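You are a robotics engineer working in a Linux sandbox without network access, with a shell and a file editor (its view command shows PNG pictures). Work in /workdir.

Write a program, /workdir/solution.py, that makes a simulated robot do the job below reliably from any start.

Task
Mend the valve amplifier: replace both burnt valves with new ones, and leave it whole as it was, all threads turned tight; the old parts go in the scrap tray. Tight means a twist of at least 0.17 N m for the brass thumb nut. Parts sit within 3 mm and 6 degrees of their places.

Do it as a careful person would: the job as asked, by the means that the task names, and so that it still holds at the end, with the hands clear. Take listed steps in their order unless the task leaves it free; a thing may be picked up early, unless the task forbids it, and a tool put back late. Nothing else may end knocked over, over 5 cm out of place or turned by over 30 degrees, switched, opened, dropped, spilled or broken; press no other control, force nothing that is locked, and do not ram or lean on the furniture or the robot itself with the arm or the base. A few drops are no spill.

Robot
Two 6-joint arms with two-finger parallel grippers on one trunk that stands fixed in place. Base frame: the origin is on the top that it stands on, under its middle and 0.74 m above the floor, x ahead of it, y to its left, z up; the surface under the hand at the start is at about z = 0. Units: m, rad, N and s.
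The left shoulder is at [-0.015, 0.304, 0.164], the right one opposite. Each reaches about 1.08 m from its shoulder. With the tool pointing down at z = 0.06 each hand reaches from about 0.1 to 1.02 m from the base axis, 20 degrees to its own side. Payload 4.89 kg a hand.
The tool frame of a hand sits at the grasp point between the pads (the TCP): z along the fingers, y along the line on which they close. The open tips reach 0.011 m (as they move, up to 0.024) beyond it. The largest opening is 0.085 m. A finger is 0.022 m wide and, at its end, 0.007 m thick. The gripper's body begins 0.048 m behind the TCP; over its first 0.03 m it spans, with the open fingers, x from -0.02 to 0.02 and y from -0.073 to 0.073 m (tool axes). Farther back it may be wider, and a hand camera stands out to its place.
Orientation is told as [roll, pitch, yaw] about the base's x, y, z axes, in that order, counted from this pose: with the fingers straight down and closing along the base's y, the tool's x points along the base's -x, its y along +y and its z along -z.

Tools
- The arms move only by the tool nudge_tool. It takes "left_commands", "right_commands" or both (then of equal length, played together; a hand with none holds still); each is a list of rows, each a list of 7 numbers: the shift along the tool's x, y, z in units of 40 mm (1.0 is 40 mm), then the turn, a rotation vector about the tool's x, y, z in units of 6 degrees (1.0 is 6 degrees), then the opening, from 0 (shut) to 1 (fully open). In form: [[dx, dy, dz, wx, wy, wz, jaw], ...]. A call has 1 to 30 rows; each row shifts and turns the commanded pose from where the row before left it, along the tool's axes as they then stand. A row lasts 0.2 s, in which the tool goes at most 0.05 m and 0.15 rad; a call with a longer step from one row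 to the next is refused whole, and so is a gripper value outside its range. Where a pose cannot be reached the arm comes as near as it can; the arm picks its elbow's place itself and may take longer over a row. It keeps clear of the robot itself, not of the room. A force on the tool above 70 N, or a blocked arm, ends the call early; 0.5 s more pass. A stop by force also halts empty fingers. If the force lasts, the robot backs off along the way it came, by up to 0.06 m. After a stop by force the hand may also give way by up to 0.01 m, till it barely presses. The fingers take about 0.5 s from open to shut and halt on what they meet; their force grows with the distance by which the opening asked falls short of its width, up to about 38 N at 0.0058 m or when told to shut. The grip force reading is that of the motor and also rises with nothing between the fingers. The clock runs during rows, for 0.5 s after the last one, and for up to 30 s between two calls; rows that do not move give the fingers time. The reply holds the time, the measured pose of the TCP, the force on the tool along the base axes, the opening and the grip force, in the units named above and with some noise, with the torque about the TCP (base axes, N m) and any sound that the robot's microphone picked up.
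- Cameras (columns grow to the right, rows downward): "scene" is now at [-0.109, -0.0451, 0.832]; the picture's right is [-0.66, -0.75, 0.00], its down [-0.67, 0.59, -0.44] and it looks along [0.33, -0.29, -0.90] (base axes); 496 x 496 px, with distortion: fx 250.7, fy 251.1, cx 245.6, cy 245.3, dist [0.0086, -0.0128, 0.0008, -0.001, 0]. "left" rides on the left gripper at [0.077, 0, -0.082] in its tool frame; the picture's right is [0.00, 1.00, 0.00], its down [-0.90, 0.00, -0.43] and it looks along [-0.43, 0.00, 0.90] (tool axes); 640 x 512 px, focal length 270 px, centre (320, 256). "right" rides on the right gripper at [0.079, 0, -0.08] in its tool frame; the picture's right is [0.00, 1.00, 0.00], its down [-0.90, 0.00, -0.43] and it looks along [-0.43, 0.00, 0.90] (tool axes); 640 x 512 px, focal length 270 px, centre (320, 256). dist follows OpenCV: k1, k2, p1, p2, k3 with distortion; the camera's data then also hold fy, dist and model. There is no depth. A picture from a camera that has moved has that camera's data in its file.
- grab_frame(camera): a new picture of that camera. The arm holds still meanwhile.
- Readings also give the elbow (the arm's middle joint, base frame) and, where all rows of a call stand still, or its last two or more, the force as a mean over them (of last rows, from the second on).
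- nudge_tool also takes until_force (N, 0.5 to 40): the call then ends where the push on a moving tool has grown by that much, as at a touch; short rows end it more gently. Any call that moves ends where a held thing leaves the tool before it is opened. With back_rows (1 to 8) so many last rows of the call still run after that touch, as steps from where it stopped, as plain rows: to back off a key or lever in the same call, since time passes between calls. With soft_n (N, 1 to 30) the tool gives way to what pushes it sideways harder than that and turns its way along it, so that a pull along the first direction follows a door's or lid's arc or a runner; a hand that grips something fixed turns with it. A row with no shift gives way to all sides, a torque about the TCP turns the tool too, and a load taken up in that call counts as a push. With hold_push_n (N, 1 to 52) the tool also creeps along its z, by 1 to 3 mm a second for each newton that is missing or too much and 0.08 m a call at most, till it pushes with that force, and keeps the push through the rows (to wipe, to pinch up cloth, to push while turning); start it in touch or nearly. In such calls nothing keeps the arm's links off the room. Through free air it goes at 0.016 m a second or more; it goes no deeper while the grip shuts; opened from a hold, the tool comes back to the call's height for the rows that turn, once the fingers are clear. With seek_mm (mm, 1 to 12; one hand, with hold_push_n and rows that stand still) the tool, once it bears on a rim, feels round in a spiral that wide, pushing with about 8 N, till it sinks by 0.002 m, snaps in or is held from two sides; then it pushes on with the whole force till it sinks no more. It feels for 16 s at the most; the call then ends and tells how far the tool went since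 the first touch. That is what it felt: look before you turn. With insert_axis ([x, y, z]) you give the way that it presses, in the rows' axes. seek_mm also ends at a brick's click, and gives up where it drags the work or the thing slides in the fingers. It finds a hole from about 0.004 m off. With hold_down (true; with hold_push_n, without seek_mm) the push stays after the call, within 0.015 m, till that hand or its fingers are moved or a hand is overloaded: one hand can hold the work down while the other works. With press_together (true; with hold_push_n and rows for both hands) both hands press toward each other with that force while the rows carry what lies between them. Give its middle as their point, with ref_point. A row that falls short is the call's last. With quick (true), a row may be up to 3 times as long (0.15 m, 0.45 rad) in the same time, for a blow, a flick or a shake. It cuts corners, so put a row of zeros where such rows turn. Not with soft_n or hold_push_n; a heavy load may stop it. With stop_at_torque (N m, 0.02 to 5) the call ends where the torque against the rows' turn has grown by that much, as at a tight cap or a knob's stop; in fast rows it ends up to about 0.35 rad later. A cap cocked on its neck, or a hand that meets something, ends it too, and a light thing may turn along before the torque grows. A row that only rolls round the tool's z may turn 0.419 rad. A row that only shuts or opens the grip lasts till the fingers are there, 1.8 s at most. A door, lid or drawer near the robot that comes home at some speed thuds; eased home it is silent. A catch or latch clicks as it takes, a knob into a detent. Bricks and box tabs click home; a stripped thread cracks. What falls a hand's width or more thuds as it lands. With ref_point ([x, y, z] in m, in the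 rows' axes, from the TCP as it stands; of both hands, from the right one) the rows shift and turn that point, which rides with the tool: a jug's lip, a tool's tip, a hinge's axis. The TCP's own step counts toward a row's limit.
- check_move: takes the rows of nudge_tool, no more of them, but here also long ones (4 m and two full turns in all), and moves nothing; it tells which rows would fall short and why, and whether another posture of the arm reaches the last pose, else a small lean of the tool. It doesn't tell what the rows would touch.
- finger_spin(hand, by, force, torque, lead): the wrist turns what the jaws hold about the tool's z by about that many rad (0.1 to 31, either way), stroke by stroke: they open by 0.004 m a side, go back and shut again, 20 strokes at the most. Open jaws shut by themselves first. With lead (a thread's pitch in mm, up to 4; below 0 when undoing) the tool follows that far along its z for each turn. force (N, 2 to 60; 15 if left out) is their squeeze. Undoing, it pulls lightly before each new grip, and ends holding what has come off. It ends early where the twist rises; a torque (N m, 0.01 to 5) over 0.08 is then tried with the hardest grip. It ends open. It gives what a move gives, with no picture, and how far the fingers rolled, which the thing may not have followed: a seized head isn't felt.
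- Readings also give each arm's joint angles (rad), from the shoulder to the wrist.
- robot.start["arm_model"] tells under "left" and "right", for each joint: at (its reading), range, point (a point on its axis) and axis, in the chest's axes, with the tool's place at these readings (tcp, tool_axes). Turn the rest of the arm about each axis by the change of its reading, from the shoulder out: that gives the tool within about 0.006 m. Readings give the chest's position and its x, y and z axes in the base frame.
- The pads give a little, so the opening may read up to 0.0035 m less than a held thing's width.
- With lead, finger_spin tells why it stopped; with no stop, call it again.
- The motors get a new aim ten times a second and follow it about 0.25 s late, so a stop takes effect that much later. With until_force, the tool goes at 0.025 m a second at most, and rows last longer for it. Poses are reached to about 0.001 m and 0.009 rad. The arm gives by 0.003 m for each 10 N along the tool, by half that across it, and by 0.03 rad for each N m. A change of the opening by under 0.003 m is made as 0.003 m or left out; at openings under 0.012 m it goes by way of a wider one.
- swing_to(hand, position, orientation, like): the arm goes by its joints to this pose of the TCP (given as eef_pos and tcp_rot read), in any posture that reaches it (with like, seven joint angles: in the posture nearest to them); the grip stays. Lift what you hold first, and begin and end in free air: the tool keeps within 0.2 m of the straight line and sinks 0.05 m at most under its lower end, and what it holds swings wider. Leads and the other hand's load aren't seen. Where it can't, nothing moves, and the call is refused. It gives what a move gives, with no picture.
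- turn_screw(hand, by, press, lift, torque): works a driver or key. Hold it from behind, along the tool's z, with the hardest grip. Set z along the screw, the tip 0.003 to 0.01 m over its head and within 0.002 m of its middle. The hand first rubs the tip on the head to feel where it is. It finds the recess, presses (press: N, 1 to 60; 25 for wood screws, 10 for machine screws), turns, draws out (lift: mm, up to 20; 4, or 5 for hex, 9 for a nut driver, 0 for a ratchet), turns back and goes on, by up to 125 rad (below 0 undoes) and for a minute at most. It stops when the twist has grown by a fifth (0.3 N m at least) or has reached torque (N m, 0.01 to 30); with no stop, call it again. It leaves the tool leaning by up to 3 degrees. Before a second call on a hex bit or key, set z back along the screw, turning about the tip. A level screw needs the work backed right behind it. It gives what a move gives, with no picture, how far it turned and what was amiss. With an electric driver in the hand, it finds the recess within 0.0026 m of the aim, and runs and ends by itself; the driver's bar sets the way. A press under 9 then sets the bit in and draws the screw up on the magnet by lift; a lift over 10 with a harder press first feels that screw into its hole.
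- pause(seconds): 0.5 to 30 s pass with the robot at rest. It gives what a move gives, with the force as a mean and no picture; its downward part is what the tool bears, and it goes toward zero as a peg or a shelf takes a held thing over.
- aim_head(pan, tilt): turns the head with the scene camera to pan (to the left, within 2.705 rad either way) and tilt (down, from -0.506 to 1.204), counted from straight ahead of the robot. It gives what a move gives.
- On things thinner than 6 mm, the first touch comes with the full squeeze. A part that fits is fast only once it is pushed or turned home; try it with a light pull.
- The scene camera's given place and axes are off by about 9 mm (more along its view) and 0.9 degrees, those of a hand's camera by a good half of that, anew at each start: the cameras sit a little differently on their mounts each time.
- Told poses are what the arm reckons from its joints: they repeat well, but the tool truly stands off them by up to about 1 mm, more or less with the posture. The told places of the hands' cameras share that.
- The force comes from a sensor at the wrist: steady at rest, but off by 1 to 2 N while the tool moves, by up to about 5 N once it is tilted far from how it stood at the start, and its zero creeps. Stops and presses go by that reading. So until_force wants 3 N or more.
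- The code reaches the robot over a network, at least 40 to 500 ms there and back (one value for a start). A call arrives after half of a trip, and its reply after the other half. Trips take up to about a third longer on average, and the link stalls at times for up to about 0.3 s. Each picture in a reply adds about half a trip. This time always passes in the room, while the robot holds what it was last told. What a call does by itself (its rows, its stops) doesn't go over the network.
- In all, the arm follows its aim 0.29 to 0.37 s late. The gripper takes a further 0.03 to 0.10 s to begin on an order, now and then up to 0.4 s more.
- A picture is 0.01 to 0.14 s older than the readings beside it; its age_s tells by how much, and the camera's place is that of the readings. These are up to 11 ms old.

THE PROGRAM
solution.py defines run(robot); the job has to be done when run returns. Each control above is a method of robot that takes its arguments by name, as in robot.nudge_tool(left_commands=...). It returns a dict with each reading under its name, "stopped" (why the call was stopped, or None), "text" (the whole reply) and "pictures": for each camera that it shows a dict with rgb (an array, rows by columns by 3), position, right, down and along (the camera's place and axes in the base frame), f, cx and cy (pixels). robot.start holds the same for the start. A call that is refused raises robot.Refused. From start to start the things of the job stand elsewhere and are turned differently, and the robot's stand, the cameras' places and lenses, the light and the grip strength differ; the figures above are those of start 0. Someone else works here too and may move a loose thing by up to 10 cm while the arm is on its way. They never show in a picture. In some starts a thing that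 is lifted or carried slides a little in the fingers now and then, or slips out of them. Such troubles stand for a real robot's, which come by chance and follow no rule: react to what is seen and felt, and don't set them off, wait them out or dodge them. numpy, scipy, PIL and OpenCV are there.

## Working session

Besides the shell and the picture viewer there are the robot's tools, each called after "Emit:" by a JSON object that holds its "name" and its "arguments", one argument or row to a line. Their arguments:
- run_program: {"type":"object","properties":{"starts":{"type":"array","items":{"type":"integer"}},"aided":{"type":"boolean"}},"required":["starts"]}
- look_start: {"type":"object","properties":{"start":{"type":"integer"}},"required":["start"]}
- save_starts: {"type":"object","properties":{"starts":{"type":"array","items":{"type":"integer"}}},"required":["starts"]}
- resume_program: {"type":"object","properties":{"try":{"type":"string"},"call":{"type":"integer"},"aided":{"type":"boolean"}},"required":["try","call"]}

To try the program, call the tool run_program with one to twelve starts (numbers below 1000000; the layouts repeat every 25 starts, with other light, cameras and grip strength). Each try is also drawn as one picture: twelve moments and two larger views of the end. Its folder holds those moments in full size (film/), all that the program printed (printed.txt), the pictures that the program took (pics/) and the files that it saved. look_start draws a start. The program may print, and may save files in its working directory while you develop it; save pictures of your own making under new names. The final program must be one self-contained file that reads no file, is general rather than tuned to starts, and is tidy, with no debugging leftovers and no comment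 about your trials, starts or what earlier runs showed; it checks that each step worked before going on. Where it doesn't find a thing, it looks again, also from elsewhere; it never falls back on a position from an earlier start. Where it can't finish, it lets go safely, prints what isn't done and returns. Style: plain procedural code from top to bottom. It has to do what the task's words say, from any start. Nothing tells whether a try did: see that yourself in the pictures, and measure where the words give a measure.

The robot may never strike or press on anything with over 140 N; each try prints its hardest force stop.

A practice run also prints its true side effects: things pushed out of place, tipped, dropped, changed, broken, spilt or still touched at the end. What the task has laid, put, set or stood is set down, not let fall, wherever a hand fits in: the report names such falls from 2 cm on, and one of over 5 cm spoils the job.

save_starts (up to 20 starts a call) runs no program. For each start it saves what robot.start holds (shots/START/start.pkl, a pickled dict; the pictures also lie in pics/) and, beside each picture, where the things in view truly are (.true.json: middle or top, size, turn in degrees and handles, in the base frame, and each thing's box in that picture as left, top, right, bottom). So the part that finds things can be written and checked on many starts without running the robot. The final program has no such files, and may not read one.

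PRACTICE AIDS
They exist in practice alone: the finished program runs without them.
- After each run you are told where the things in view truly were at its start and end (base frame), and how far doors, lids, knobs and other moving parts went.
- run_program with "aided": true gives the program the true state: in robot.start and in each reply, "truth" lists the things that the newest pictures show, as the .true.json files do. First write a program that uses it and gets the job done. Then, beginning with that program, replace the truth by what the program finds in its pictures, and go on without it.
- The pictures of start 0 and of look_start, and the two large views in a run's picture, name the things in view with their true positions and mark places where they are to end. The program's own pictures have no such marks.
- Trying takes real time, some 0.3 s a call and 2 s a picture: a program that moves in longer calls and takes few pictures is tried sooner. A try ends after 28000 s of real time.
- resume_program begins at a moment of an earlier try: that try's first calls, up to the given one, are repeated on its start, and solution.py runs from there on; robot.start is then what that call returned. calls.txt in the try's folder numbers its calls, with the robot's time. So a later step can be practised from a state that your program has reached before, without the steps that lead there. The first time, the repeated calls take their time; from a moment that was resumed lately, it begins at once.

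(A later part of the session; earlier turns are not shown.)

```bash
cd /workdir && cat src/h_job.py
```

```text
# ---------------------------------------------------------------- the steps of the job

def room_in_dragging(place, grip):
    """The room that the arm has in holding the amplifier when that stands at this frame."""
    before = place_of("amplifier")
    put("amplifier", place)
    room = room_at(place @ grip, 0.08, ("amplifier",))
    put("amplifier", before)
    return room


def transformer_grips(goal):
    """The grips by which the amplifier can be slid to a frame; first those that pull it and need least torque."""
    place = place_of("amplifier")
    step = inverse(place) @ goal
    along, across, _ = apply(step, (0, 0.035, 0)) - (0, 0.035, 0)
    sides = sorted((0.065, -0.065), key=lambda x: abs(0.012 * yaw_of(step) - x * across + 0.054 * along) - 0.7 * x * along)
    shares = (0, 0.5, 1 + 0.004 / max(apart(place, goal)[0], 0.02))
    for x, lean, turn in product(sides, (0, 0.2, -0.2, 0.4, -0.4, -0.6), (-np.pi / 2, np.pi / 2)):
        grip = from_above(x, 0.089, 0.098, turn, lean)
        if all(room_in_dragging(between(place, goal, share), grip) > 0.002 for share in shares):
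            yield grip


def hover_at_transformer(goal):
    """Bring the open hand over a transformer; returns the grip, or None where it cannot get there."""
    return next((grip for grip in transformer_grips(goal) if travel(backed(place_of("amplifier") @ grip, HOVER), 0.08)), None)


def pull_amplifier(goal):
    """Take the amplifier by a transformer and slide it toward a frame; False where the hand cannot get at it."""
    grip, _ = approach("amplifier", lambda: hover_at_transformer(goal))
    if grip is None:
        return False
    before = place_of("amplifier")
    if reach_in(before @ grip) and set_jaws(0) > 0.06:
        slide(between(before, goal, 1 + ARM_GIVE / max(apart(before @ grip, goal @ grip)[0], 0.008)) @ grip, 0.004)
        after = measured() @ inverse(grip)
        put("amplifier", flat(*after[:2, 3], 0, yaw_of(after)))
    set_jaws(0.085)
    slide(backed(STATE["tool"], HOVER), 0.012)
    if not locate("amplifier", look()):
        find("amplifier")
    STATE["way home"] = inverse(place_of("amplifier")) @ before @ STATE["way home"]
    note_vacated(before, AMPLIFIER["boxes"])
    return True


def drag_amplifier(goals):
    """Slide the amplifier to the first of these frames that the hand can take it to. Returns whether it was moved."""
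    goal = next((goal for goal in some_of(goals) if next(transformer_grips(goal), None) is not None), None)
    pulls = 0
    while goal is not None and pulls < 3 and np.any(np.greater(apart(place_of("amplifier"), goal), (0.005, 0.05))):
        if not pull_amplifier(goal):
            break
        pulls += 1
    return pulls > 0


def amplifier_places(around, xs, ys, turns):
    """The frames, so far from a given one, to which the amplifier can slide over free bench, and the room around them."""
    place = place_of("amplifier")
    rim = rectangle(-0.12, 0.12, -0.055, 0.12, 0.02, LIGHTER, 0.012)[:, :3]
    goals = np.array([flat(x, y) @ rolled(around, turn) for x, y, turn in product(xs, ys, turns)])
    own, start = ("amplifier", *MOUNTED), apply(place, rim)
    ends = rim @ goals[:, :3, :3].transpose(0, 2, 1) + goals[:, None, :3, 3]
    room = np.minimum(room_distance(ends, own), room_distance((start + ends) / 2, own))
    free = np.all(room >= np.minimum(room_distance(start, own), 0.006) - 0.001, axis=1)
    return goals[free], np.minimum(room[free].min(1), 0.014)


def effort(place, goals):
    """How far it is from a frame to each of these, turning included."""
    return np.array([np.dot(apart(place, goal), (1, 0.15)) for goal in goals])


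def swept_by(tool, gap):
    """The low balls (x, y, z, radius) of arm and hand at a frame, and of the shoulder on its way there."""
    joints = np.array([joints_for(pose) for pose in (tool, backed(tool, HOVER))])
    turning = [[heading, *joints[1, 1:]] for heading in np.arange(joints[:, 0].min(), 0.8, 0.08)]
    tools, arm, radii, link = arm_balls(np.vstack([joints, *turning]))
    hand = hand_balls(gap)
    balls = [np.c_[arm[i, link >= 1], radii[link >= 1]] for i in (0, 1)] + [np.c_[apply(tools[0], hand[:, :3]), hand[:, 3]]]
    balls = np.vstack(balls + [np.c_[centres[link == 1], radii[link == 1]] for centres in arm[2:]])
    return balls[balls[:, 2] - balls[:, 3] < 0.19]


def nut_room(place):
    """The room that the fingers have for turning the nuts, with the amplifier at this frame."""
    return min(np.linalg.norm((place @ SEATS[nut])[:2, 3] - FOOT) for nut in NUTS) - SPIN_RADIUS


def make_room(names):
    """Slide the amplifier by the least that lets the arm, whose shoulder swings out low, get at its nuts and these things.

    Returns whether it was moved.
    """
    place, boxes = place_of("amplifier"), model_of("amplifier")["boxes"]
    for name in ("amplifier", *MOUNTED):
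        del THINGS[name]
    needs = [[swept_by(place_of(name) @ grip["tool"], grip["gap"]) for grip in islice(some_of(usable_grips(name)), 0, 12, 2)]
             if name in THINGS else [swept_by(from_above(0.26, min(place[1, 3] - 0.27, -0.55), 0.25), 0.085)] for name in names]
    put("amplifier", place)
    goals, leeway = amplifier_places(place, np.arange(-0.04, 0.1, 0.005), np.arange(-0.08, 0.14, 0.005), (-0.24, -0.12, 0, 0.12, 0.24))
    room = np.minimum(np.array([nut_room(goal) for goal in goals]) + 0.005, 0.015)
    for ways in filter(None, needs):
        ways = [balls[box_distance(balls[:, :3], place, boxes) - balls[:, 3] < 0.12] for balls in ways]
        spans = [box_distance((balls[:, :3] - goals[:, None, :3, 3]) @ goals[:, :3, :3], np.eye(4), boxes) - balls[:, 3] for balls in ways]
        room = np.minimum(room, np.max([span.min(1, initial=1) for span in spans], axis=0))
    return drag_amplifier(goals[np.argsort(0.15 * effort(place, goals) - 0.4 * leeway - room)])


def can_take(name):
    if name not in THINGS:
        return False
    start, place = joints_for(STATE["tool"]), place_of(name)
    return any(room_in_taking(name, grip) > 0.001
               and find_path(start, joints_for(backed(place @ grip["tool"], HOVER)), grip["gap"])
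               for grip in islice(some_of(usable_grips(name)), 0, 8, 3))


def fetch(name, height):
    """Take a part from the bench in a handy way. Where it lies awkwardly, lay it elsewhere first."""
    for _ in range(3):
        take(name, height)
        if STATE["handy"]:
            return
        set_aside(name, height)
    raise Trouble(f"the {name} cannot be taken in a handy way")


def find_tray():
    for side in (1, -1):
        survey(side)
        if "tray" in THINGS:
            return
    raise Trouble("the scrap tray is not to be found")


def clear_way_to_spares():
    """Look for the new valves, and make room for the arm to get at them."""
    find_spares(survey(-1))
    for _ in range(2):
        if (nut_room(place_of("amplifier")) < -0.002 or not all(map(can_take, SPARES))) and make_room(SPARES):
            find_spares(survey(-1))


def find_missing_spares():
    """With the cage off, the arm gets to where it could not look before."""
    for side in (-1, 1):
        if not all(name in THINGS for name in SPARES):
            find_spares(survey(side))
    if not all(name in THINGS for name in SPARES):
        raise Trouble("a new valve is not to be found")


def keep_room_for(name):
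    """Keep a place on the bench free for a big part."""
    for spot in free_spots(name)[:1]:
        THINGS["room for the " + name] = (spot, [kind_of(name)["boxes"][0] * [1, 1, 0] + [[0, 0, 0], [0, 0, 0.012]]])


def spin(**how):
    STATE["reply"] = STATE["robot"].finger_spin(hand="right", **how)
    STATE["tool"], STATE["gap"] = measured(), NUT["width"] + 0.016
    return STATE["reply"]["stopped"] or ""


def unscrew(name):
    """Turn a nut off its stud and lift it."""
    close_in(name)
    for _ in range(6):
        stopped = spin(by=-31.0, lead=-1.0)
        if stopped:
            break
    if "come off" not in stopped:
        set_jaws(STATE["gap"])
        rise(HOVER)
        raise Trouble(f"the {name} did not come off ({stopped})")
    STATE["gap"] = 0
    hold(name, inverse(from_above(0, 0, NUT["grip"])))
    STATE["handy"] = True
    rise(0.03, 0.006)
    check_hold()


def undo_nut(name):
    if is_seated(name):
        unscrew(name)
    set_aside(name, 0.04)


def turn_over(name):
    """Turn the held nut over on the bench: take it at a slant, stand it on its rim and tip it on."""
    slanted = from_above(0, 0, 0.0065, 0, 0.7) @ frame((-0.004, 0, -0.022))
    tool = set_down(name, [[slanted]]) @ slanted
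    if not travel(backed(tool, HOVER)) or not reach_in(tool):
        raise Trouble(f"the hand cannot get at the {name}")
    set_jaws(0)
    hold(name, inverse(slanted))
    STATE["handy"] = False
    rise(0.05, 0.008)
    pushes = [from_above(-0.026, 0, 0.043, turn) for turn in (0, np.pi)]
    spot = set_down(name, [pushes], frame((-0.0065, 0, 0.0125), (0, np.pi / 2, 0)))
    STATE["fallen"] = name
    for tool in spot @ pushes:
        if travel(backed(tool, HOVER), 0) and reach_in(tool):
            slide(shifted(tool, 0.03 * spot[:3, 0]), 0.003, until_force=5)
            break
    rise(HOVER)


def tighten_nut(name):
    """Set a nut on its stud and turn it down till it is tight. One that turns without end is upside down."""
    if is_seated(name):
        close_in(name)
    else:
        fetch(name, 0.05)
        turns = [rolled(SEATS[name], turn) for turn in np.arange(12) * np.pi / 6]
        seat_on(min(turns, key=lambda seat: wrist_turn(tool_for(place_of("amplifier") @ seat))), 0.04, 0.012, 0.0087)
        STATE["held"], STATE["turned"], MOUNTED[name] = None, 0.0, SEATS[name]
        put(name, place_of("amplifier") @ SEATS[name])
    for _ in range(6):
        stopped = spin(by=31.0, lead=1.0, torque=0.25)
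        STATE["turned"] += abs(STATE["reply"].get("fingers rolled", 0))
        if stopped:
            break
        x, y, z = place_of(name)[:3, 3] + UP * 0.001 * max(THREAD_TURNS - STATE["turned"] / (2 * np.pi), 0)
        set_jaws(STATE["gap"])
        settle(from_above(x, y, z + NUT["grip"], yaw_of(STATE["tool"] @ DOWN)))
    set_jaws(STATE["gap"])
    rise(HOVER, 0.012)
    if not stopped:
        unscrew(name)
        turn_over(name)
    if "rose to the torque" not in stopped:
        raise Trouble(f"the {name} did not get tight ({stopped or 'it was upside down'})")
    if STATE["turned"] < 0.7 * 2 * np.pi * THREAD_TURNS:
        unscrew(name)
        raise Trouble(f"the {name} went tight too early")


def refit(name, clear, first):
    """Put the bar or the cage back over the studs."""
    fetch(name, clear if name in MOUNTED else 0.05)
    seat_on(SEATS[name], clear, first, 0.003)
    mount(name, SEATS[name])


def burnt_valves():
    """The two valves in the amplifier that have white tops."""
    names = [f"valve {i}" for i in range(len(SOCKETS))]
    for view in views_of(apply(place_of("amplifier"), (0, 0, 0.14)), 0.12):
        tops = [apply(place_of(name), circle(0, 0, 0.079, 0.006, LIGHTER, 16)[:, :3]) for name in names]
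        if locate("amplifier", view) and in_sight(view, np.array(tops), []).all():
            light = [np.percentile(sample(view["rgb"], project(view, top))[:, 2], 25) for top in tops]
            order = np.argsort(light)
            if light[order[1]] > 1.6 * light[order[0]]:
                return [names[i] for i in sorted(order[1:])]
    raise Trouble("the burnt valves cannot be told from the good one")


def scrap_places():
    """Frames in the tray for a valve, lying or nearly so, best first: to one side, and away from the other one."""
    places = []
    taken = [apply(other, np.linspace(0.01 * UP, 0.07 * UP, 5)) for other in STATE["scrapped"].values()] or [np.zeros((1, 3))]
    for x, y, yaw in product(np.linspace(-0.024, 0.024, 5), np.linspace(-0.04, 0.04, 7), np.arange(24) * np.pi / 12):
        spot = flat(x, y, 0.004, yaw)
        spare = np.min([0.051, 0.071] - np.abs(apply(spot, corners(box(-0.041, 0.041, -0.012, 0.012, 0, 0)))[:, :2]))
        axis = apply(spot, np.linspace((-0.03, 0, 0), (0.03, 0, 0), 5))
        away = np.linalg.norm(axis[:, None, :2] - np.vstack(taken)[:, :2], axis=2).min()
        for tilt in (0,) if is_crosswise() else (0.35, 0.55, 0.75):
            pose = spot @ frame((-0.027, 0, 0), (0, -tilt, 0)) @ frame((0.027, 0, 0)) @ VALVE["rest"]
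            if spare > 0.002:
                places.append((min(spare, 0.006) + min(away, 0.04) - 0.015 * tilt, pose))
    return [pose for _, pose in sorted(places, key=lambda item: -item[0])]


def bring_to_tray():
    """Carry the held valve over a free place in the tray; returns that place in the tray's frame."""
    places = (pose for pose in scrap_places() if room_at(tool_for(place_of("tray") @ pose), 0.045) > 0.003)
    for pose in islice(places, 12):
        if carry(shifted(place_of("tray") @ pose, 0.05 * UP)):
            return pose
    raise Trouble("the hand cannot get at the tray")


def scrap(name):
    """Pull a burnt valve and lay it in the tray."""
    if holding() or not is_in_tray(place_of(name)):
        take(name, 0.125 if name in MOUNTED else 0.06)
        if not is_crosswise():
            hold(name, inverse(from_above(0, 0, VALVE["grip"])))
        pose, _ = approach("tray", bring_to_tray)
        place = place_of("tray") @ pose
        slide(tool_for(shifted(place, 0.045 * UP)))
        if lower(place, 0.004) > 0.035:
            rise(HOVER)
            raise Trouble("the valve does not go down into the tray")
        release(place)
        if not locate("tray", look()):
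            find("tray")
        if not is_in_tray(place):
            STATE["fallen"] = name
            raise Trouble("the tray was not under the valve any more")
    STATE["scrapped"][name] = inverse(place_of("tray")) @ THINGS.pop(name)[0]


def place_left_arm(joints, gap):
    """Swing the left arm to a posture, with the right hand up over its own side of the bench, out of the way."""
    if np.abs(np.delete(STATE["reply"]["left_joint angles"], 2) - joints).max() < 0.03:
        return
    if "amplifier" in THINGS and not any(travel(from_above(x, y, 0.36)) for x, y in STANDS):
        raise Trouble("the right hand cannot make way")
    swing_left(joints, gap)


def fold_left_arm():
    """Stand the left arm upright over its own foot, where it is out of the way."""
    place_left_arm([0.6, 0.0, 0.45, 0.45, np.pi / 2, STATE["reply"]["left_joint angles"][6]], 0.085)


def bring_left_arm():
    mirror = np.diag([1, -1, 1, 1])
    place_left_arm(joints_for(mirror @ backed(rolled(MEETING, np.pi / 2), 0.08) @ mirror), 0.05)
    check_hold()


def hand_over(name):
    """Give the valve to the left hand, which takes it by its base."""
    meeting, turns = (rolled(MEETING, np.pi / 2), (-2.2, -2.5, -1.9)) if is_crosswise() else (MEETING, (0, 0.3, -0.3))
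    if not is_crosswise():
        hold(name, inverse(from_above(0, 0, VALVE["grip"])))
    slide_left(backed(meeting, 0.08), 0.05)
    place = next(filter(carry, [rolled(meeting @ IN_LEFT_HAND, turn) for turn in turns]), None)
    if place is None:
        raise Trouble("the hands cannot meet")
    measure_held(look())
    settle(tool_for(place))
    check_hold()
    slide_left(meeting, 0.05)
    play_left([meeting] * 2, 0)
    if abs(STATE["reply"]["left_finger_gap"] - 0.031) > 0.004:
        play_left([meeting] * 2, 0.05)
        slide_left(backed(meeting, 0.08), 0.05)
        raise Trouble("the left hand did not close on the valve")
    STATE["left holds"] = name
    release(measured("left") @ IN_LEFT_HAND)
    slide(backed(STATE["tool"], 0.05))


def see_pins(name):
    """Have the left hand show the valve's pins; returns the valve's frame in that hand's."""
    slide_left(rolled(MEETING, 2.9), 0)
    put(name, measured("left") @ IN_LEFT_HAND)
    for back in (0.018, 0.035):
        if travel(rolled(place_of(name), np.pi) @ frame((-0.077, 0, -back))):
            place = measure_pins(place_of(name), look())
            if place is not None:
                return inverse(measured("left")) @ rolled(place, np.pi)
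    raise Trouble("the valve's pins are not to be seen")


def take_back(name):
    """Have the left hand turn the valve upright, and take it by its top, knowing how its pins stand."""
    in_left = see_pins(name)
    slide_left(MEETING, 0)
    put(name, measured("left") @ in_left)
    grip = from_above(0, 0, VALVE["grip"], -np.copysign(FLATS, wrapped(yaw_of(place_of(name)) - yaw_of(MEETING @ IN_LEFT_HAND))))
    if not travel(backed(place_of(name) @ grip, 0.045), 0.045):
        raise Trouble("the hands cannot meet")
    measure(name, look(), place_of(name), freedom=(0.003, 0.003, 0.002, 0, 0, 0))
    if not reach_in(place_of(name) @ grip) or abs(set_jaws(0) - VALVE["width"]) > 0.004:
        set_jaws(0.045)
        rise(HOVER)
        raise Trouble("the jaws did not close on the valve's top")
    hold(name, inverse(grip))
    STATE["left holds"], STATE["pins known"] = None, True
    play_left([MEETING] * 2, 0.05)
    slide_left(backed(MEETING, 0.08), 0.05)
    check_hold()


def push_home(seat):
    """Push the held valve into a socket, trying it a little turned and shifted, till it snaps in."""
    for x, turn in product((0, 0.0015, -0.0015), (0, 0.06, -0.06, 0.12, -0.12, 0.19, -0.19)):
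        line_up(shifted(seat, (0, 0.033, 0)), 0.09)
        place = place_of("amplifier") @ seat @ flat(x, 0, 0, turn)
        slide(tool_for(shifted(place, UP * 0.09)))
        settle(tool_for(shifted(place, UP * 0.022)))
        check_hold()
        rise(-0.03, 0.0011, until_force=26)
        check_hold()
        if "snap" in (STATE["reply"].get("heard") or ""):
            return
        rise(0.075, 0.008)
    raise Trouble("the valve does not snap into its socket")


def plug_in(name, socket):
    """Put a new valve into an empty socket."""
    if STATE["left holds"] is None and not (holding() and STATE["pins known"]):
        if holding() is None:
            fold_left_arm()
        fetch(name, 0.125 if name in MOUNTED else 0.06)
        bring_left_arm()
        hand_over(name)
    if STATE["left holds"]:
        take_back(name)
    seat = min((rolled(SEATS[socket], turn) for turn in (0, np.pi)),
               key=lambda seat: wrist_turn(tool_for(place_of("amplifier") @ seat)))
    push_home(seat)
    mount(name, seat)


def note_fall(name, hand):
    x, y, z = measured(hand)[:3, 3]
    put(name, flat(x, y, np.clip(z - 0.1, 0, DECK)) @ kind_of(name)["rest"])
    STATE["fallen"] = name


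def recover():
    """After a mishap: get the hand into free air, and find what has slipped out of a hand."""
    STATE["tool"] = measured()
    if holding() and has_slipped():
        note_fall(holding(), "right")
        STATE["held"] = None
    if STATE["left holds"] and STATE["reply"]["left_finger_gap"] < 0.02:
        note_fall(STATE["left holds"], "left")
        STATE["left holds"] = None
    if STATE["tool"][2, 3] < 0.25:
        rise(0.05, 0.012)
    if STATE["fallen"]:
        find_fallen(STATE["fallen"])
        STATE["fallen"] = None


def attempt(step, *what):
    """Do a step, and after a mishap go on with it from where things are."""
    for count, margin in enumerate(MARGINS):
        STATE["margin"] = margin
        try:
            if count:
                recover()
            return step(*what)
        except (Trouble, STATE["robot"].Refused) as trouble:
            print(f"{step.__name__}: {trouble}")
    raise Trouble(f"{step.__name__} failed again and again")


def let_go():
    """Set down what the hands hold, on a free place or else on whatever is under it."""
    try:
        if STATE["left holds"]:
            take_back(STATE["left holds"])
        if holding() and is_valve(holding()):
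            scrap(holding())
        elif holding():
            set_aside(holding(), 0.05)
    except (Trouble, STATE["robot"].Refused):
        if holding():
            rise(0.03 - STATE["tool"][2, 3], 0.004, until_force=5)
            release(measured() @ STATE["held"]["grip"])


def get_ready():
    for hand in ("left", "right"):
        attempt(take_working_posture, hand)
    attempt(fold_left_arm)
    attempt(find_amplifier)
    attempt(find_tray)
    attempt(clear_way_to_spares)
    for name in ("cage", "bar"):
        keep_room_for(name)


def open_amplifier():
    for nut in NUTS:
        attempt(undo_nut, nut)
    attempt(set_aside, "cage", 0.13)
    attempt(set_aside, "bar", 0.05)


def swap_valves():
    attempt(find_missing_spares)
    burnt = attempt(burnt_valves)
    for valve in burnt:
        attempt(scrap, valve)
    for spare, socket in zip(SPARES, burnt):
        attempt(plug_in, spare, socket)
    attempt(fold_left_arm)


def close_amplifier():
    attempt(refit, "bar", 0.06, 0.029)
    attempt(refit, "cage", 0.13, 0.0165)
    for nut in NUTS:
        attempt(tighten_nut, nut)


def slide_amplifier_back():
    steps = np.arange(-0.035, 0.036, 0.005)
    for _ in range(2):
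        home = place_of("amplifier") @ STATE["way home"]
        if np.any(np.greater(apart(place_of("amplifier"), home), (0.035, 0.35))):
            goals, leeway = amplifier_places(home, steps, steps, (-0.1, 0, 0.1))
            attempt(drag_amplifier, goals[np.argsort(effort(home, goals) - leeway)][::4])
    if np.any(np.greater(apart(np.eye(4), STATE["way home"]), (0.045, 0.5))):
        raise Trouble("the amplifier does not go back to its place")


def draw_hand_back():
    rise(0.05)
    any(map(travel, sorted([from_above(0.3, y, 0.4) for y in (-0.3, -0.2, -0.1)], key=lambda tool: -room_at(tool, 0.085))))


def run(robot):
    STATE.update({"robot": robot, "reply": robot.start, "gap": 0.085, "fix": np.eye(4),
                  "held": None, "left holds": None, "fallen": None, "turned": 0.0, "way home": np.eye(4),
                  "clutter": np.ones(GRID.shape[:2], np.float32), "vacated": False, "blocked": [], "scrapped": {}})
    STATE.update({"tool": measured(), "first view": view_of(robot.start["pictures"]["right"], True)})
    THINGS.update(trunk=TRUNK, neck=NECK)
    put_leaflet(0.435)
    to_do = [get_ready, open_amplifier, swap_valves, close_amplifier, slide_amplifier_back, draw_hand_back]
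    try:
        while to_do:
            to_do[0]()
            to_do.pop(0)
        print("The amplifier is mended.")
    except Trouble as trouble:
        print(f"Stopped: {trouble}. Not done:", ", ".join(part.__name__.replace("_", " ") for part in to_do))
        let_go()
```

```bash
cd /workdir && cat src/e_things.py src/f_find.py
```

```text
# ---------------------------------------------------------------- the things of the job
#
# A kind of thing has boxes that contain it, a colour pattern to find it by (with the step and the
# least likeness of that search), its edges for an eye, and the width and height at which the jaws
# take it. "freedom" is how far it may be from where it is expected, along and about its own axes;
# "play" is the same for it in the fingers, in the tool's axes. Its frame lies under its middle, with
# x along its length; a valve's frame lies at the tips of its pins, with z along the valve.

WOOD, RED, BLACK, GREY = (182, 135, 70), (105, 65, 55), (62, 57, 50), (140, 130, 115)
BRASS, YELLOW, BLUE, GREEN = (215, 160, 45), (150, 120, 50), (85, 100, 135), (75, 125, 65)
BROWN, WHITE, SOOT, ORANGE, RUST = (85, 48, 20), (170, 155, 135), (42, 36, 32), (182, 108, 58), (115, 60, 35)
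DARKER, LIGHTER, GOLDEN, EITHER = (-0.8, -1, -0.4), (1, 1, 1), (1, 0.7, 0), (0, 0, 0)
GREYER, WHITER = (-1, -0.2, 0.6), (-0.2, 0.2, 1)
STUDS, SOCKETS = (-0.078, 0.078), (-0.044, 0.0, 0.044)
DECK = 0.055
LEVELS = (0, 0.004, 0.022, DECK, 0.095, 0.105, 0.142, 0.159)       # the tops that a part can lie on
FLATS = np.radians(15)      # a valve's glass has twelve flats, turned by this against the square of its pins
UPRIGHT = {"rest": np.eye(4), "freedom": (0.005, 0.005, 0, 0, 0, 0.05), "play": (0.003, 0.0005, 0.003, 0, 0.015, 0),
           "period": np.pi, "least": 0.45, "share": 0.5}

AMPLIFIER_EDGES = np.vstack(
    [rectangle(x - 0.0145, x + 0.0145, 0.065, 0.1124, 0.1065, LIGHTER, 0.004) for x in (-0.065, 0.065)]
    + [rectangle(-0.0855, 0.0855, -0.046, -0.0302, 0.055, (0.5, 1, -0.2), 0.007),
       rectangle(-0.1196, 0.1196, -0.0496, 0.1196, 0.054, DARKER, 0.012),
       circle(0, 0.091, 0.0945, 0.0117, (-0.6, 0.2, 1), 12)])
CLOSED_EDGES = np.vstack([AMPLIFIER_EDGES, rectangle(-0.095, 0.095, -0.027, 0.027, 0.159, DARKER, 0.01)]
                         + [circle(x, 0, 0.172, 0.0121, GOLDEN, 20) for x in STUDS])
AMPLIFIER = {
    **UPRIGHT,
    "boxes": [box(-0.119, 0.119, -0.049, 0.119, 0, 0.053), box(0.07, 0.1, -0.065, -0.049, 0.01, 0.042),
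              box(-0.1, -0.03, 0.066, 0.112, 0.05, 0.105), box(0.03, 0.1, 0.066, 0.112, 0.05, 0.105),
              box(-0.011, 0.011, 0.08, 0.102, 0.05, 0.094), box(-0.059, 0.059, -0.015, 0.015, 0.05, 0.069)]
    + [box(x - 0.005, x + 0.005, -0.005, 0.005, 0.05, 0.171) for x in STUDS],
    "patterns": [patch((-0.111, 0.111), (-0.035, 0.0, 0.04, 0.08, 0.11), 0.055, RED)
    + patch((-0.08, -0.04, 0.0, 0.04, 0.08), 0.052, 0.055, RED)
    + patch((-0.07, -0.035, 0.0, 0.035, 0.07), -0.038, 0.055, YELLOW)
    + patch((-0.065, 0.065), (0.074, 0.089, 0.104), 0.106, GREY)
    + patch((-0.09, -0.04, 0.04, 0.09), (0.078, 0.1), 0.104, BLACK)
    + patch((-0.004, 0.004), (0.087, 0.095), 0.095, BLUE)
    + patch((-0.132, 0.132), (-0.03, 0.03, 0.09), 0.054, WOOD)
    + patch((-0.09, -0.02, 0.05), (-0.062, 0.14), 0.054, WOOD)],
    "edges": lambda eye: AMPLIFIER_EDGES, "step": 0.012, "period": 2 * np.pi, "least": 0.3, "width": 0.07}
CLOSED_PATTERN = (AMPLIFIER["patterns"][0] + patch((-0.055, -0.02, 0.02, 0.055), (-0.016, 0.016), 0.159, BLACK)
                  + patch((-0.084, -0.072, 0.072, 0.084), (-0.005, 0.005), 0.172, BRASS))

CAGE = {
    **UPRIGHT,
    "boxes": [box(-0.095, 0.095, -0.027, 0.027, 0, 0.104), box(-0.025, 0.025, -0.006, 0.006, 0.104, 0.124)],
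    "patterns": [patch((-0.088, -0.06, -0.03, 0.03, 0.06, 0.088), (-0.02, 0.02), 0.104, BLACK)
    + patch((-0.085, -0.03, 0.03, 0.085), (-0.036, 0.036), 0.104, WOOD)
    + patch((-0.104, 0.104), (-0.015, 0.015), 0.104, WOOD)],
    "edges": lambda eye: rectangle(-0.095, 0.095, -0.027, 0.027, 0.104, (-1, -0.4, -0.2), 0.004),
    "step": 0.008, "width": 0.012, "grip": 0.131}

BAR = {
    **UPRIGHT,
    "boxes": [box(-0.088, 0.088, -0.01, 0.01, 0, 0.012)],
    "patterns": [patch((-0.085, -0.068, -0.035, 0.0, 0.035, 0.068, 0.085), (-0.006, 0.006), 0.012, ORANGE)
    + patch((-0.08, -0.04, 0.0, 0.04, 0.08), (-0.018, 0.018), 0.006, WOOD)
    + patch((-0.096, 0.096), (-0.005, 0.005), 0.006, WOOD)],
    "edges": lambda eye: np.vstack([rectangle(-0.088, 0.088, -0.01, 0.01, 0.012, EITHER, 0.004)]
                                   + [circle(x, 0, 0.012, 0.004, (-1, -0.4, 0), 16) for x in STUDS]),
    "step": 0.006, "width": 0.02, "grip": 0.026}


def nut_pattern(top, hole, around):
    return ring(0, 0, 0.013, 0.009, top, 12) + ring(0, 0, 0.013, 0.001, hole, 4) + ring(0, 0, 0.008, 0.019, around, 12)


NUT = {
    **UPRIGHT,
    "boxes": [box(-0.012, 0.012, -0.012, 0.012, 0, 0.013)],
    "patterns": [nut_pattern(BRASS, BROWN, WOOD), nut_pattern((55, 35, 5), (20, 6, 0), (110, 75, 35))],
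    "edges": lambda eye: np.vstack([circle(0, 0, 0.013, 0.0121, EITHER, 28), circle(0, 0, 0.013, 0.003, DARKER, 16)]),
    "freedom": (0.005, 0.005, 0, 0, 0, 0), "play": (0.003, 0.0003, 0.002, 0, 0, 0),
    "step": 0.003, "period": 0, "share": 0.65, "width": 0.025, "grip": 0.027}

TRAY = {
    **UPRIGHT,
    "boxes": [box(-0.055, 0.055, -0.075, 0.075, 0, 0.004)]
    + [box(x - 0.002, x + 0.002, -0.075, 0.075, 0, 0.032) for x in (-0.053, 0.053)]
    + [box(-0.055, 0.055, y - 0.002, y + 0.002, 0, 0.032) for y in (-0.073, 0.073)],
    "patterns": [patch((-0.048, 0.048), np.linspace(-0.068, 0.068, 5), 0.03, GREEN)
    + patch((-0.025, 0.025), (-0.068, -0.03, 0.03, 0.068), 0.03, GREEN)
    + patch((-0.064, 0.064), (-0.06, -0.02, 0.02, 0.06), 0.026, WOOD)
    + patch((-0.035, 0.0, 0.035), (-0.084, 0.084), 0.026, WOOD)],
    "edges": lambda eye: rectangle(-0.0548, 0.0548, -0.0748, 0.0748, 0.032, (-1, 0.3, 0), 0.007),
    "step": 0.01, "least": 0.55, "share": 0.55}

HOLDER = {
    **UPRIGHT,
    "boxes": [box(-0.03, 0.03, -0.07, 0.07, 0, 0.022)],
    "patterns": [[row for y in (-0.035, 0.035) for row in patch((-0.005, 0.005), (y - 0.005, y + 0.005), 0.022, BROWN)
                + patch((-0.017, 0.017), (y - 0.012, y, y + 0.012), 0.022, WOOD) + patch(0, (y - 0.017, y + 0.017), 0.022, WOOD)]],
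    "edges": lambda eye: np.vstack([rectangle(-0.03, 0.03, -0.07, 0.07, 0.022, EITHER, 0.01)]
                                   + [circle(0, y, 0.022, 0.011, DARKER, 24) for y in (-0.035, 0.035)]),
    "step": 0.006, "least": 0.6, "share": 0.8}

LEAFLET_PATTERN = (patch(0, np.linspace(-0.195, 0.195, 9), 0.008, BROWN) + patch(0, np.linspace(-0.195, 0.195, 5), 0.085, BROWN)
                   + patch(-0.008, np.linspace(-0.195, 0.195, 9), 0, WOOD) + patch(0.012, np.linspace(-0.195, 0.195, 5), 0.115, WHITE))


def valve_edges(eye, burnt=False):
    """The outline of a valve's base, anode and dome. Seen from the top, the glass mirrors and hides what is in it."""
    out = np.hypot(*eye[:2])
    slant = np.arctan2(out, eye[2] - 0.0685)
    base, anode, top = (EITHER, DARKER, WHITER) if burnt else (GREYER, GREYER, GREYER)
    rim = circle(0, 0, 0.0145, 0.0161, base, 48)
    near = rim[:, 0] > 0.016 ** 2 / out
    edges = [rim[near] if eye[2] > 0.014 else rim[~near] * [1, 1, 1, -1, -1, -1, 1, 1, 1]]
    radius = 0.0141 if burnt or slant < 0.85 else 0.0125
    dome = circle(0, 0, 0.0015, radius, top if burnt else EITHER, 40) if radius > 0.014 else circle(0, 0, 0.001, radius, top, 32)
    dome = edges_at(frame((0, 0, 0.0685), (0, slant, 0)), dome)
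    edges.append(dome[dome[:, 2] > 0.068])
    if out > 0.04 and (burnt or slant < 0.85):
        bands = np.vstack([circle(0, 0, 0.031, 0.016, anode if burnt else EITHER, 40),
                           circle(0, 0, 0.062, 0.0142, LIGHTER if burnt else EITHER, 48)])
        edges.append(bands[bands[:, 0] > 0.008])
    for radius, low, high, count, contrast in [(0.0159, 0.014, 0.031, 9, base), (0.0102, 0.039, 0.06, 9, anode),
                                               (radius, 0.062, 0.069, 4, top)]:
        if out > 0.04 and (slant > 0.85 or radius > 0.015):
            x, y = radius ** 2 / out, radius * np.sqrt(1 - (radius / out) ** 2)
            edges += [edge((x, y, low), (x, y, high), count, contrast), edge((x, -y, high), (x, -y, low), count, contrast)]
    return edges_at(flat(0, 0, 0, np.arctan2(eye[1], eye[0])), np.vstack(edges))


VALVE = {
    "boxes": [box(-0.007, 0.007, -0.007, 0.007, 0, 0.014), box(-0.0145, 0.0145, -0.0145, 0.0145, 0.014, 0.081)],
    "patterns": [patch((-0.024, -0.019, -0.014), (-0.012, -0.004, 0.004, 0.012), 0.017, SOOT)
    + patch((-0.002, 0.006, 0.014), (-0.005, 0.005), 0.016, BLACK) + patch((0.026, 0.032), (-0.007, 0.007), 0.016, SOOT)
    + patch((-0.024, -0.015), (-0.021, 0.021), 0.016, WOOD) + patch((-0.004, 0.005, 0.014, 0.032), (-0.016, 0.016), 0.016, WOOD)
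    + patch((-0.038, 0.046), (-0.01, 0.01), 0.016, WOOD)],
    "rest": frame((-0.041, 0, 0.0174), (0, np.radians(92.6), 0)),
    "freedom": (0, 0.005, 0.005, 0.1, 0, 0), "play": (0.002, 0.0005, 0.003, 0.02, 0.03, 0.02),
    "edges": valve_edges, "step": 0.007, "period": 2 * np.pi, "least": 0.5, "share": 0.5, "width": 0.0285, "grip": 0.07}

BURNT_PATTERN = (patch((-0.023, -0.015), (-0.009, 0, 0.009), 0.017, RUST) + patch((0.027, 0.033), (-0.006, 0, 0.006), 0.016, WHITE)
                 + patch((-0.002, 0.006, 0.014), (-0.006, 0.006), 0.016, SOOT))
BURNT_VALVE = {
    **VALVE, "edges": lambda eye: valve_edges(eye, True),
    "patterns": [BURNT_PATTERN + patch((-0.019, 0.005, 0.03), (-0.021, 0.021), 0.016, around) for around in (WOOD, GREEN, RED)]}

END_FOR_END = inverse(VALVE["rest"]) @ flat(0.01, 0, 0, np.pi) @ VALVE["rest"]

PINS = np.array(list(product((-0.006, 0.006), (-0.006, 0.006), [0.0016])))
PIN_EDGES = np.vstack([circle(0, 0, 0.014, 0.0153, DARKER, 48)] + [circle(*pin, 0.0017, LIGHTER, 12) for pin in PINS])

SEATS = {"cage": flat(0, 0, DECK), "bar": flat(0, 0, 0.142),
         **{f"nut {i}": flat(x, 0, 0.159) for i, x in enumerate(STUDS)},
         **{f"valve {i}": flat(x, 0, 0.058) for i, x in enumerate(SOCKETS)}}
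NUTS, SPARES = ("nut 0", "nut 1"), ("spare 0", "spare 1")
THREAD_TURNS = 6.3          # turns of a nut, 1 mm each, from where its thread takes to its seat
MEETING = flat(0.33, -0.03, 0.36, -1.0) @ frame(turn=(0, np.pi / 2, 0))     # the left hand, holding a valve upright
STANDS = ((0.3, -0.3), (0.38, -0.32), (0.25, -0.24), (0.38, -0.24))         # the right hand, while the left arm swings
IN_LEFT_HAND = frame((0.019, 0, 0.011), (0, -np.pi / 2, 0))
KINDS = {"amplifier": AMPLIFIER, "cage": CAGE, "bar": BAR, "nut": NUT, "tray": TRAY, "holder": HOLDER,
         "valve": BURNT_VALVE, "spare": VALVE}


def kind_of(name):
    return KINDS[name.split()[0]]


def is_valve(name):
    return name.startswith(("valve", "spare"))


def is_alike(name, other):
    return name.split()[0] == other.split()[0] or is_valve(name) and is_valve(other)


def put(name, place):
    """Note where a thing is; what is mounted on the amplifier goes with it."""
    THINGS[name] = (place, kind_of(name)["boxes"])
    if name == "amplifier":
        for part, seat in MOUNTED.items():
            put(part, place @ seat)


def put_leaflet(front):
    """The leaflets stand in a row behind the work, each a board leaning back on a block."""
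    THINGS["leaflet block"] = (flat(front, 0), [box(0, 0.5, -2, 2, 0, 0.105), box(-0.006, 0.5, -2, 2, 0.08, 0.118)])
    THINGS["leaflet"] = (frame((front, 0, 0.1), (0, 0.6, 0)), [box(0, 0.3, -2, 2, 0, 0.33)])


def place_of(name):
    return THINGS[name][0]


def model_of(name):
    """What a thing's fit needs: its edges, the boxes that hide them, its own and other things', and a pivot."""
    kind, parts = kind_of(name), MOUNTED if name == "amplifier" else {}
    boxes = kind["boxes"] + [bounds + seat[:3, 3] for part, seat in parts.items() for bounds in kind_of(part)["boxes"]]
    others = [thing for other, thing in THINGS.items() if other != name and other not in parts]
    if STATE["held"] and STATE["held"]["name"] != name:
        others.append((measured() @ STATE["held"]["grip"], kind_of(STATE["held"]["name"])["boxes"]))
    return {"edges": kind["edges"], "boxes": [] if is_valve(name) else boxes, "others": others,
            "pivot": frame((0, 0, 0.045 if is_valve(name) else 0))}


def hold(name, grip):
    """Note that a thing is in the right hand, at this frame in the tool's frame."""
    THINGS.pop(name, None)
    MOUNTED.pop(name, None)
    balls = balls_of(kind_of(name)["boxes"])
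    STATE["held"] = {"name": name, "grip": grip, "balls": np.c_[apply(grip, balls[:, :3]), balls[:, 3]]}


def holding():
    """The name of what the right hand holds, or None."""
    return STATE["held"] and STATE["held"]["name"]


def is_seated(name):
    return name in MOUNTED and np.array_equal(MOUNTED[name], SEATS.get(name))


def is_crosswise():
    """Whether the held valve lies across the fingers, rather than along them."""
    return abs(STATE["held"]["grip"][2, 2]) < 0.95


def middle_of(name):
    return apply(place_of(name), (0, 0, 0.04 if is_valve(name) else 0.01))


def is_in_tray(valve):
    """Whether a valve at this frame has its middle in the tray."""
    return bool(np.all(np.abs(apply(inverse(place_of("tray")) @ valve, 0.04 * UP)[:2]) < (0.05, 0.07)))


# ---------------------------------------------------------------- finding the things

def look():
    play([STATE["tool"]] * 2)
    return view_of(STATE["robot"].grab_frame(camera="right")["pictures"]["right"], True)


def shows(tool, point, others):
    """Whether the camera would see a point from this tool frame."""
    joints, camera = joints_for(tool), tool @ CAMERA_MOUNT
    x, y, depth = apply(inverse(camera), point)
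    if joints is None or abs(x) > 0.8 * depth or not -0.7 * depth < y < 0.15 * depth:
        return False
    _, centres, radii, link = arm_balls(joints)
    sight = np.linspace(camera[:3, 3], point, 20)
    blocked = np.linalg.norm(sight[:, None] - centres[0, link < 5], axis=2) < radii[link < 5] + 0.01
    return not blocked.any() and not any(behind(sight[0], sight[-1:], *thing)[0] for thing in others)


def views_of(point, height, others=()):
    """Look at a point from one side after another, from about this height above it."""
    bearing = np.arctan2(*(point[:2] - FOOT)[::-1])
    for yaw in bearing + np.array([0, -1.4, 1.4, -2.6, 2.6]):
        for out, up, lean in ((0, 0, 0), (0.06, 0, 0), (0, 0.06, 0), (0.11, 0.06, 0), (-0.06, 0.06, 0), (0, 0, -0.4), (0, 0, 0.4)):
            x, y, z = point + [out * np.cos(bearing), out * np.sin(bearing), 0]
            tool = backed(from_above(x, y, z, yaw, lean), height + up) @ frame((-0.02, 0, 0))
            if shows(tool, point, others) and travel(tool):
                yield look()
                break


def matches(name, view, around, spread, wanted=3, leeway=0.0):
    """Where a picture shows something like this thing near a frame and at its height, as (likeness, frame)."""
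    kind = kind_of(name)
    ground = around @ inverse(kind["rest"])
    x, y, z = ground[:3, 3]
    yaws = yaw_of(ground) + np.arange(-kind["period"] / 2, kind["period"] / 2 + 1e-3, 0.17)
    view, area = without(view, model_of(name)["others"], z), (x - spread, x + spread, y - spread, y + spread)
    patterns = [np.add(pattern, (0, 0, z, 0, 0, 0)) for pattern in kind["patterns"]]
    found = [match for pattern in patterns for match in search(view, pattern, area, kind["step"], yaws, wanted)]
    return [(score, shifted(place, UP * z) @ kind["rest"])
            for score, place in sorted(found, key=lambda match: -match[0]) if score > kind["least"] - leeway]


def measure(name, view, *places, freedom=None):
    """Fit a thing's edges near the best of these frames, favouring the first. Where they are found, its place is noted."""
    kind, model = kind_of(name), model_of(name)
    freedom = np.array(freedom or kind["freedom"])
    scans = [(*scan([view], model, place, 1.8 * freedom), place) for place in places]
    fits = [(score, *fit([view], model, place, freedom, change))
            for score, change, place in sorted(scans, key=lambda item: -item[0])[:3]]
    _, place, share = max(fits, key=lambda item: item[0] + item[2] + 0.12 * (apart(item[1], places[0])[1] < 1))
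    if share > kind["share"]:
        put(name, place)
    return share > kind["share"]


def locate(name, view, spread=0.02):
    """Find a thing in a picture, at or near its last place."""
    places = [place for _, place in matches(name, view, place_of(name), spread)]
    if is_valve(name):
        places += [place @ END_FOR_END for place in places]
    return measure(name, view, place_of(name), *places)


def views_around_thing(name):
    """Pictures of the place of a thing and of more and more around it, each with how far around."""
    point = middle_of(name)
    for height, spread in ((0.2, 0.13), (0.3, 0.16), (0.4, 0.3)):
        yield from ((view, spread) for view in views_of(point, height))


def find(name):
    """Look for a thing that may have been moved."""
    if not any(locate(name, view, spread) for view, spread in views_around_thing(name)):
        raise Trouble(f"the {name} is not to be found")


def gap_between(name, place, things):
    """How far a thing at this frame would be from the bench or the nearest of these things; below 0 where it is in one."""
    balls = balls_of(kind_of(name)["boxes"])
    centres = apply(place, balls[:, :3])
    return np.min(np.array([centres[:, 2], *(box_distance(centres, *thing) for thing in things)]) - balls[:, 3])


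def places_over_seat(name):
    """How a thing may rest that has fallen over its seat: caught on the studs, or on its pins, upright or leaning."""
    seats = [place_of("amplifier") @ seat for part, seat in SEATS.items() if is_alike(part, name)]
    seats = [seat for seat in seats if np.linalg.norm(seat[:2, 3] - middle_of(name)[:2]) < 0.04]
    if not is_valve(name):
        return [shifted(seat, UP * z) for seat in seats for z in (0, 0.006, 0.012, 0.02, 0.029)]
    return [seat @ flat(0, 0, z + 0.006 * np.sin(tilt), yaw) @ frame(turn=(0, tilt, 0))
            for seat, z, tilt in product(seats, (0, 0.0125), np.arange(0, 1.6, 0.2))
            for yaw in np.linspace(0, 2 * np.pi, int(24 * np.sin(tilt)) + 2)[1:]]


def places_lying_about(name, views, spread):
    """Where these pictures show something like a thing, lying on the bench or on another thing."""
    kind = kind_of(name)
    places = [place for level, view in product(LEVELS, views)
              for _, place in matches(name, view, flat(*middle_of(name)[:2], level) @ kind["rest"], spread, 2, 0.15)
              if -0.012 < gap_between(name, place, model_of(name)["others"]) < 0.008]
    return places + [place @ END_FOR_END for place in places if is_valve(name)]


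def best_place(name, views, places):
    """The frame near one of these in which a thing fits all the pictures best, level if that will do, and the share."""
    kind, model, guesses = kind_of(name), model_of(name), []
    for place in places:
        sliding = {**model, "pivot": inverse(place) @ flat(*place[:3, 3])}
        score, change = scan(views, sliding, place, (0.014, 0.014, 0, 0, 0, 0))
        guesses.append((score, moved(place, sliding, change)))
    alike = [thing for other, thing in THINGS.items() if other != name and is_alike(other, name)]
    guesses = (place for _, place in sorted(guesses, key=lambda guess: -guess[0]) if gap_between(name, place, alike) > -0.008)
    freedom = (0.003, 0.003, 0.003, 0.1, 0.1, kind["freedom"][5])
    fits = [fit(views, model, place, freedom, reaches=(6, 4, 4, 3, 3, 2, 2)) for place in islice(guesses, 30)]
    fits = [(place, share) for place, share in fits if gap_between(name, place, alike) > -0.008]
    place, share = max(fits, key=lambda item: item[1], default=(np.eye(4), 0))
    ground = place @ inverse(kind["rest"])
    even = min((flat(*ground[:2, 3], level, yaw_of(ground)) @ kind["rest"] for level in LEVELS),
               key=lambda even: abs(even[2, 3] - place[2, 3]) + 2.5 * abs(gap_between(name, even, model["others"])))
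    even, even_share = fit(views, model, even, kind["freedom"])
    return (even, max(share, even_share)) if even_share > share - 0.2 else (place, share)


def note_scrapped(views):
    """Note where the valves lie that are in the tray already, so that they are not taken for another one."""
    for name in STATE["scrapped"]:
        put(name, place_of("tray"))
        put(name, best_place(name, views, filter(is_in_tray, places_lying_about(name, views, 0.065)))[0])


def find_fallen(name):
    """Look for a thing that has slipped out, from three sides at a time. On the amplifier, it counts as mounted."""
    MOUNTED.pop(name, None)
    views = []
    for view, spread in views_around_thing(name):
        locate("amplifier", view)
        locate("tray", view, 0.11)
        views.append(view)
        if len(views) == 3:
            note_scrapped(views)
            place, share = best_place(name, views, places_over_seat(name) + places_lying_about(name, views, spread))
            views = []
            for other in STATE["scrapped"]:
                del THINGS[other]
            if share > kind_of(name)["share"] + 0.19:
                put(name, place)
                if middle_of(name)[2] > 0.05 and box_distance(middle_of(name), *THINGS["amplifier"]) < 0.07:
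                    MOUNTED[name] = inverse(place_of("amplifier")) @ place
                return
    raise Trouble(f"the {name} has fallen and is not to be found")


def approach(name, go):
    """Go toward a thing by calling go, and look at it; where it is not there any more, find it and go again.

    Returns what go returned, and the picture.
    """
    seen_elsewhere = False
    for _ in range(6):
        before = place_of(name)
        result = go()
        view = look()
        in_place = locate(name, view) or seen_elsewhere
        if not in_place:
            find(name)
        distance, angle = apart(before, place_of(name))
        same = distance < 0.007 and (angle < 0.1 or kind_of(name) is NUT)
        if in_place and same:
            return result, view
        seen_elsewhere = same
    raise Trouble(f"the {name} does not stay where it is seen")


def measure_held(view):
    """See how the thing in the hand really sits."""
    name, grip = holding(), STATE["held"]["grip"]
    play = kind_of(name)["play"]
    model, place = {**model_of(name), "pivot": inverse(grip) @ frame((0, 0, 0.012))}, view["tool"] @ grip
    _, change = scan([view], model, place, (0.007, 0, 0.009, 0, 3.3 * play[4], 0))
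    place, share = fit([view], model, place, play, change)
    if share > 0.5:
        hold(name, inverse(view["tool"]) @ place)


def measure_pins(place, view):
    """The frame of a valve whose pins face the camera, with x and y along their square; None if they are not seen."""
    busy = cv2.GaussianBlur(cv2.morphologyEx(view["rgb"][..., 1], cv2.MORPH_GRADIENT, np.ones((5, 5))), (0, 0), 2)
    shifts = np.linspace(-0.005, 0.005, 15)
    places = [place @ flat(x, y, 0, roll) for x, y, roll in product(shifts, shifts, np.radians(np.arange(-45, 45, 4)))]
    scores = sample(busy, project(view, np.array([apply(place, PINS) for place in places]))).prod(1)
    model = {"edges": lambda eye: PIN_EDGES, "boxes": [], "others": [], "pivot": np.eye(4)}
    place, share = fit([view], model, places[scores.argmax()], (0.001, 0.001, 0.003, 0.05, 0.05, 0.05), reaches=(5, 4, 3, 3, 2, 2))
    return place if share > 0.6 else None


def views_around():
    """Pictures from the start, then from higher up and from the head, without swinging the shoulder."""
    robot = STATE["robot"]
    yield STATE["first view"]
    heading = reading("joint angles")[0]
    for out, yaw in ((0.3, 0), (0.3, -1.3), (0.3, 1.3), (0.42, 0), (0.2, 0)):
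        x, y, _ = apply(flat(*FOOT, 0, heading), (out, 0.134, 0))
        if travel(from_above(x, y, 0.46, yaw)):
            yield look()
    for pan in (-0.4, -1.0):
        STATE["reply"] = robot.aim_head(pan=pan, tilt=1.05)
        yield view_of(robot.grab_frame(camera="scene")["pictures"]["scene"], False)


def without_amplifier(view):
    return without(view, [THINGS[name] for name in ("amplifier", *MOUNTED)])


def calibrate(place):
    """Measure the closed amplifier from all sides, and with it how the camera sits on the hand."""
    MOUNTED.update(SEATS)
    put("amplifier", place)
    model = {**model_of("amplifier"), "edges": lambda eye: CLOSED_EDGES, "others": []}
    facing = yaw_of(place) + np.pi / 2
    high = [(0.05, 0.44, yaw, 0) for yaw in (0, 1.4, -1.4)]
    low = [(0.025, z, facing + turn, ahead) for turn, z, ahead in
           ((0, 0.25, 0.05), (1.57, 0.28, 0.05), (-1.57, 0.28, 0.05), (2.6, 0.25, 0), (-2.6, 0.25, 0))]
    views, STATE["fix"] = [], np.eye(4)
    for stations, least in ((high, 0.45), (low, 0.65)):
        for back, z, yaw, ahead in stations:
            x, y, _ = apply(place, (0, back, 0))
            tool = from_above(x + ahead * np.cos(yaw), y + ahead * np.sin(yaw), z, yaw)
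            if any(travel(swung(tool, by)) for by in (0, 0.15, 0.3)):
                views.append(look())
        place, share = fit(views, model, place, (0.02, 0.02, 0, 0, 0, 0.1),
                           reaches=(14, 12, 10, 8, 6, 4, 3, 2, 2), calibrate=True)
        put("amplifier", place)
        if share < least:
            return False
    STATE["bench views"] = [without_amplifier(view) for view in views[:3]]
    return True


def find_amplifier():
    for _ in range(3):
        best = (0, None)
        for view in views_around():
            found = search(view, CLOSED_PATTERN, (0.1, 0.44, -0.9, 0.1), 0.012, np.radians(np.arange(-180, 180, 10)))
            best = max([best, *found], key=lambda match: match[0])
            if best[0] > 0.72:
                break
        if best[1] is not None and calibrate(best[1]):
            return
        STATE["first view"] = look()
    raise Trouble("the amplifier is not to be found")


def survey(side):
    """Look over the bench beside the amplifier (left 1, right -1), and note what lies and stands there."""
    y = place_of("amplifier")[1, 3]
    views = list(islice(views_of(np.array([0.28, y + side * 0.24, 0]), 0.42), 2))
    STATE["bench views"] += [without_amplifier(view) for view in views]
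    views = STATE["bench views"][:3] + views
    fronts = [match for view in views for match in search(view, LEAFLET_PATTERN, (0.4, 0.6, y - 0.2, y + 0.2), 0.006, [0.0])]
    score, front = max(fronts, key=lambda match: match[0], default=(0, None))
    if score > 0.7:
        put_leaflet(front[0, 3] - 0.002)
    for name in ("tray", "holder"):
        around = flat(0.28, y + side * 0.24)
        found = [(*match, view) for view in views if name not in THINGS for match in matches(name, view, around, 0.22, 1)]
        any(measure(name, view, place) for _, place, view in sorted(found, key=lambda match: -match[0]))
    map_bench(STATE["bench views"])
    return views


def find_spares(views):
    """Look closely at whatever may be a new valve in these pictures, till both are known."""
    around = flat(0.28, place_of("amplifier")[1, 3] - 0.17) @ VALVE["rest"]
    found = [match for view in views for match in matches("spare", view, around, 0.24, 4)]
    tried = [place_of(name) for name in SPARES if name in THINGS]
    for _, place in sorted(found, key=lambda match: -match[0]):
        missing = [name for name in SPARES if name not in THINGS]
        middle = apply(place, (0, 0, 0.045))
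        if not missing or any(np.linalg.norm(apply(other, (0, 0, 0.045)) - middle) < 0.025 for other in tried):
            continue
        tried.append(place)
        put(missing[0], place)
        if not any(locate(missing[0], view, 0.03) for view in islice(views_of(middle, 0.13, model_of(missing[0])["others"]), 2)):
            del THINGS[missing[0]]
    map_bench(STATE["bench views"])
```

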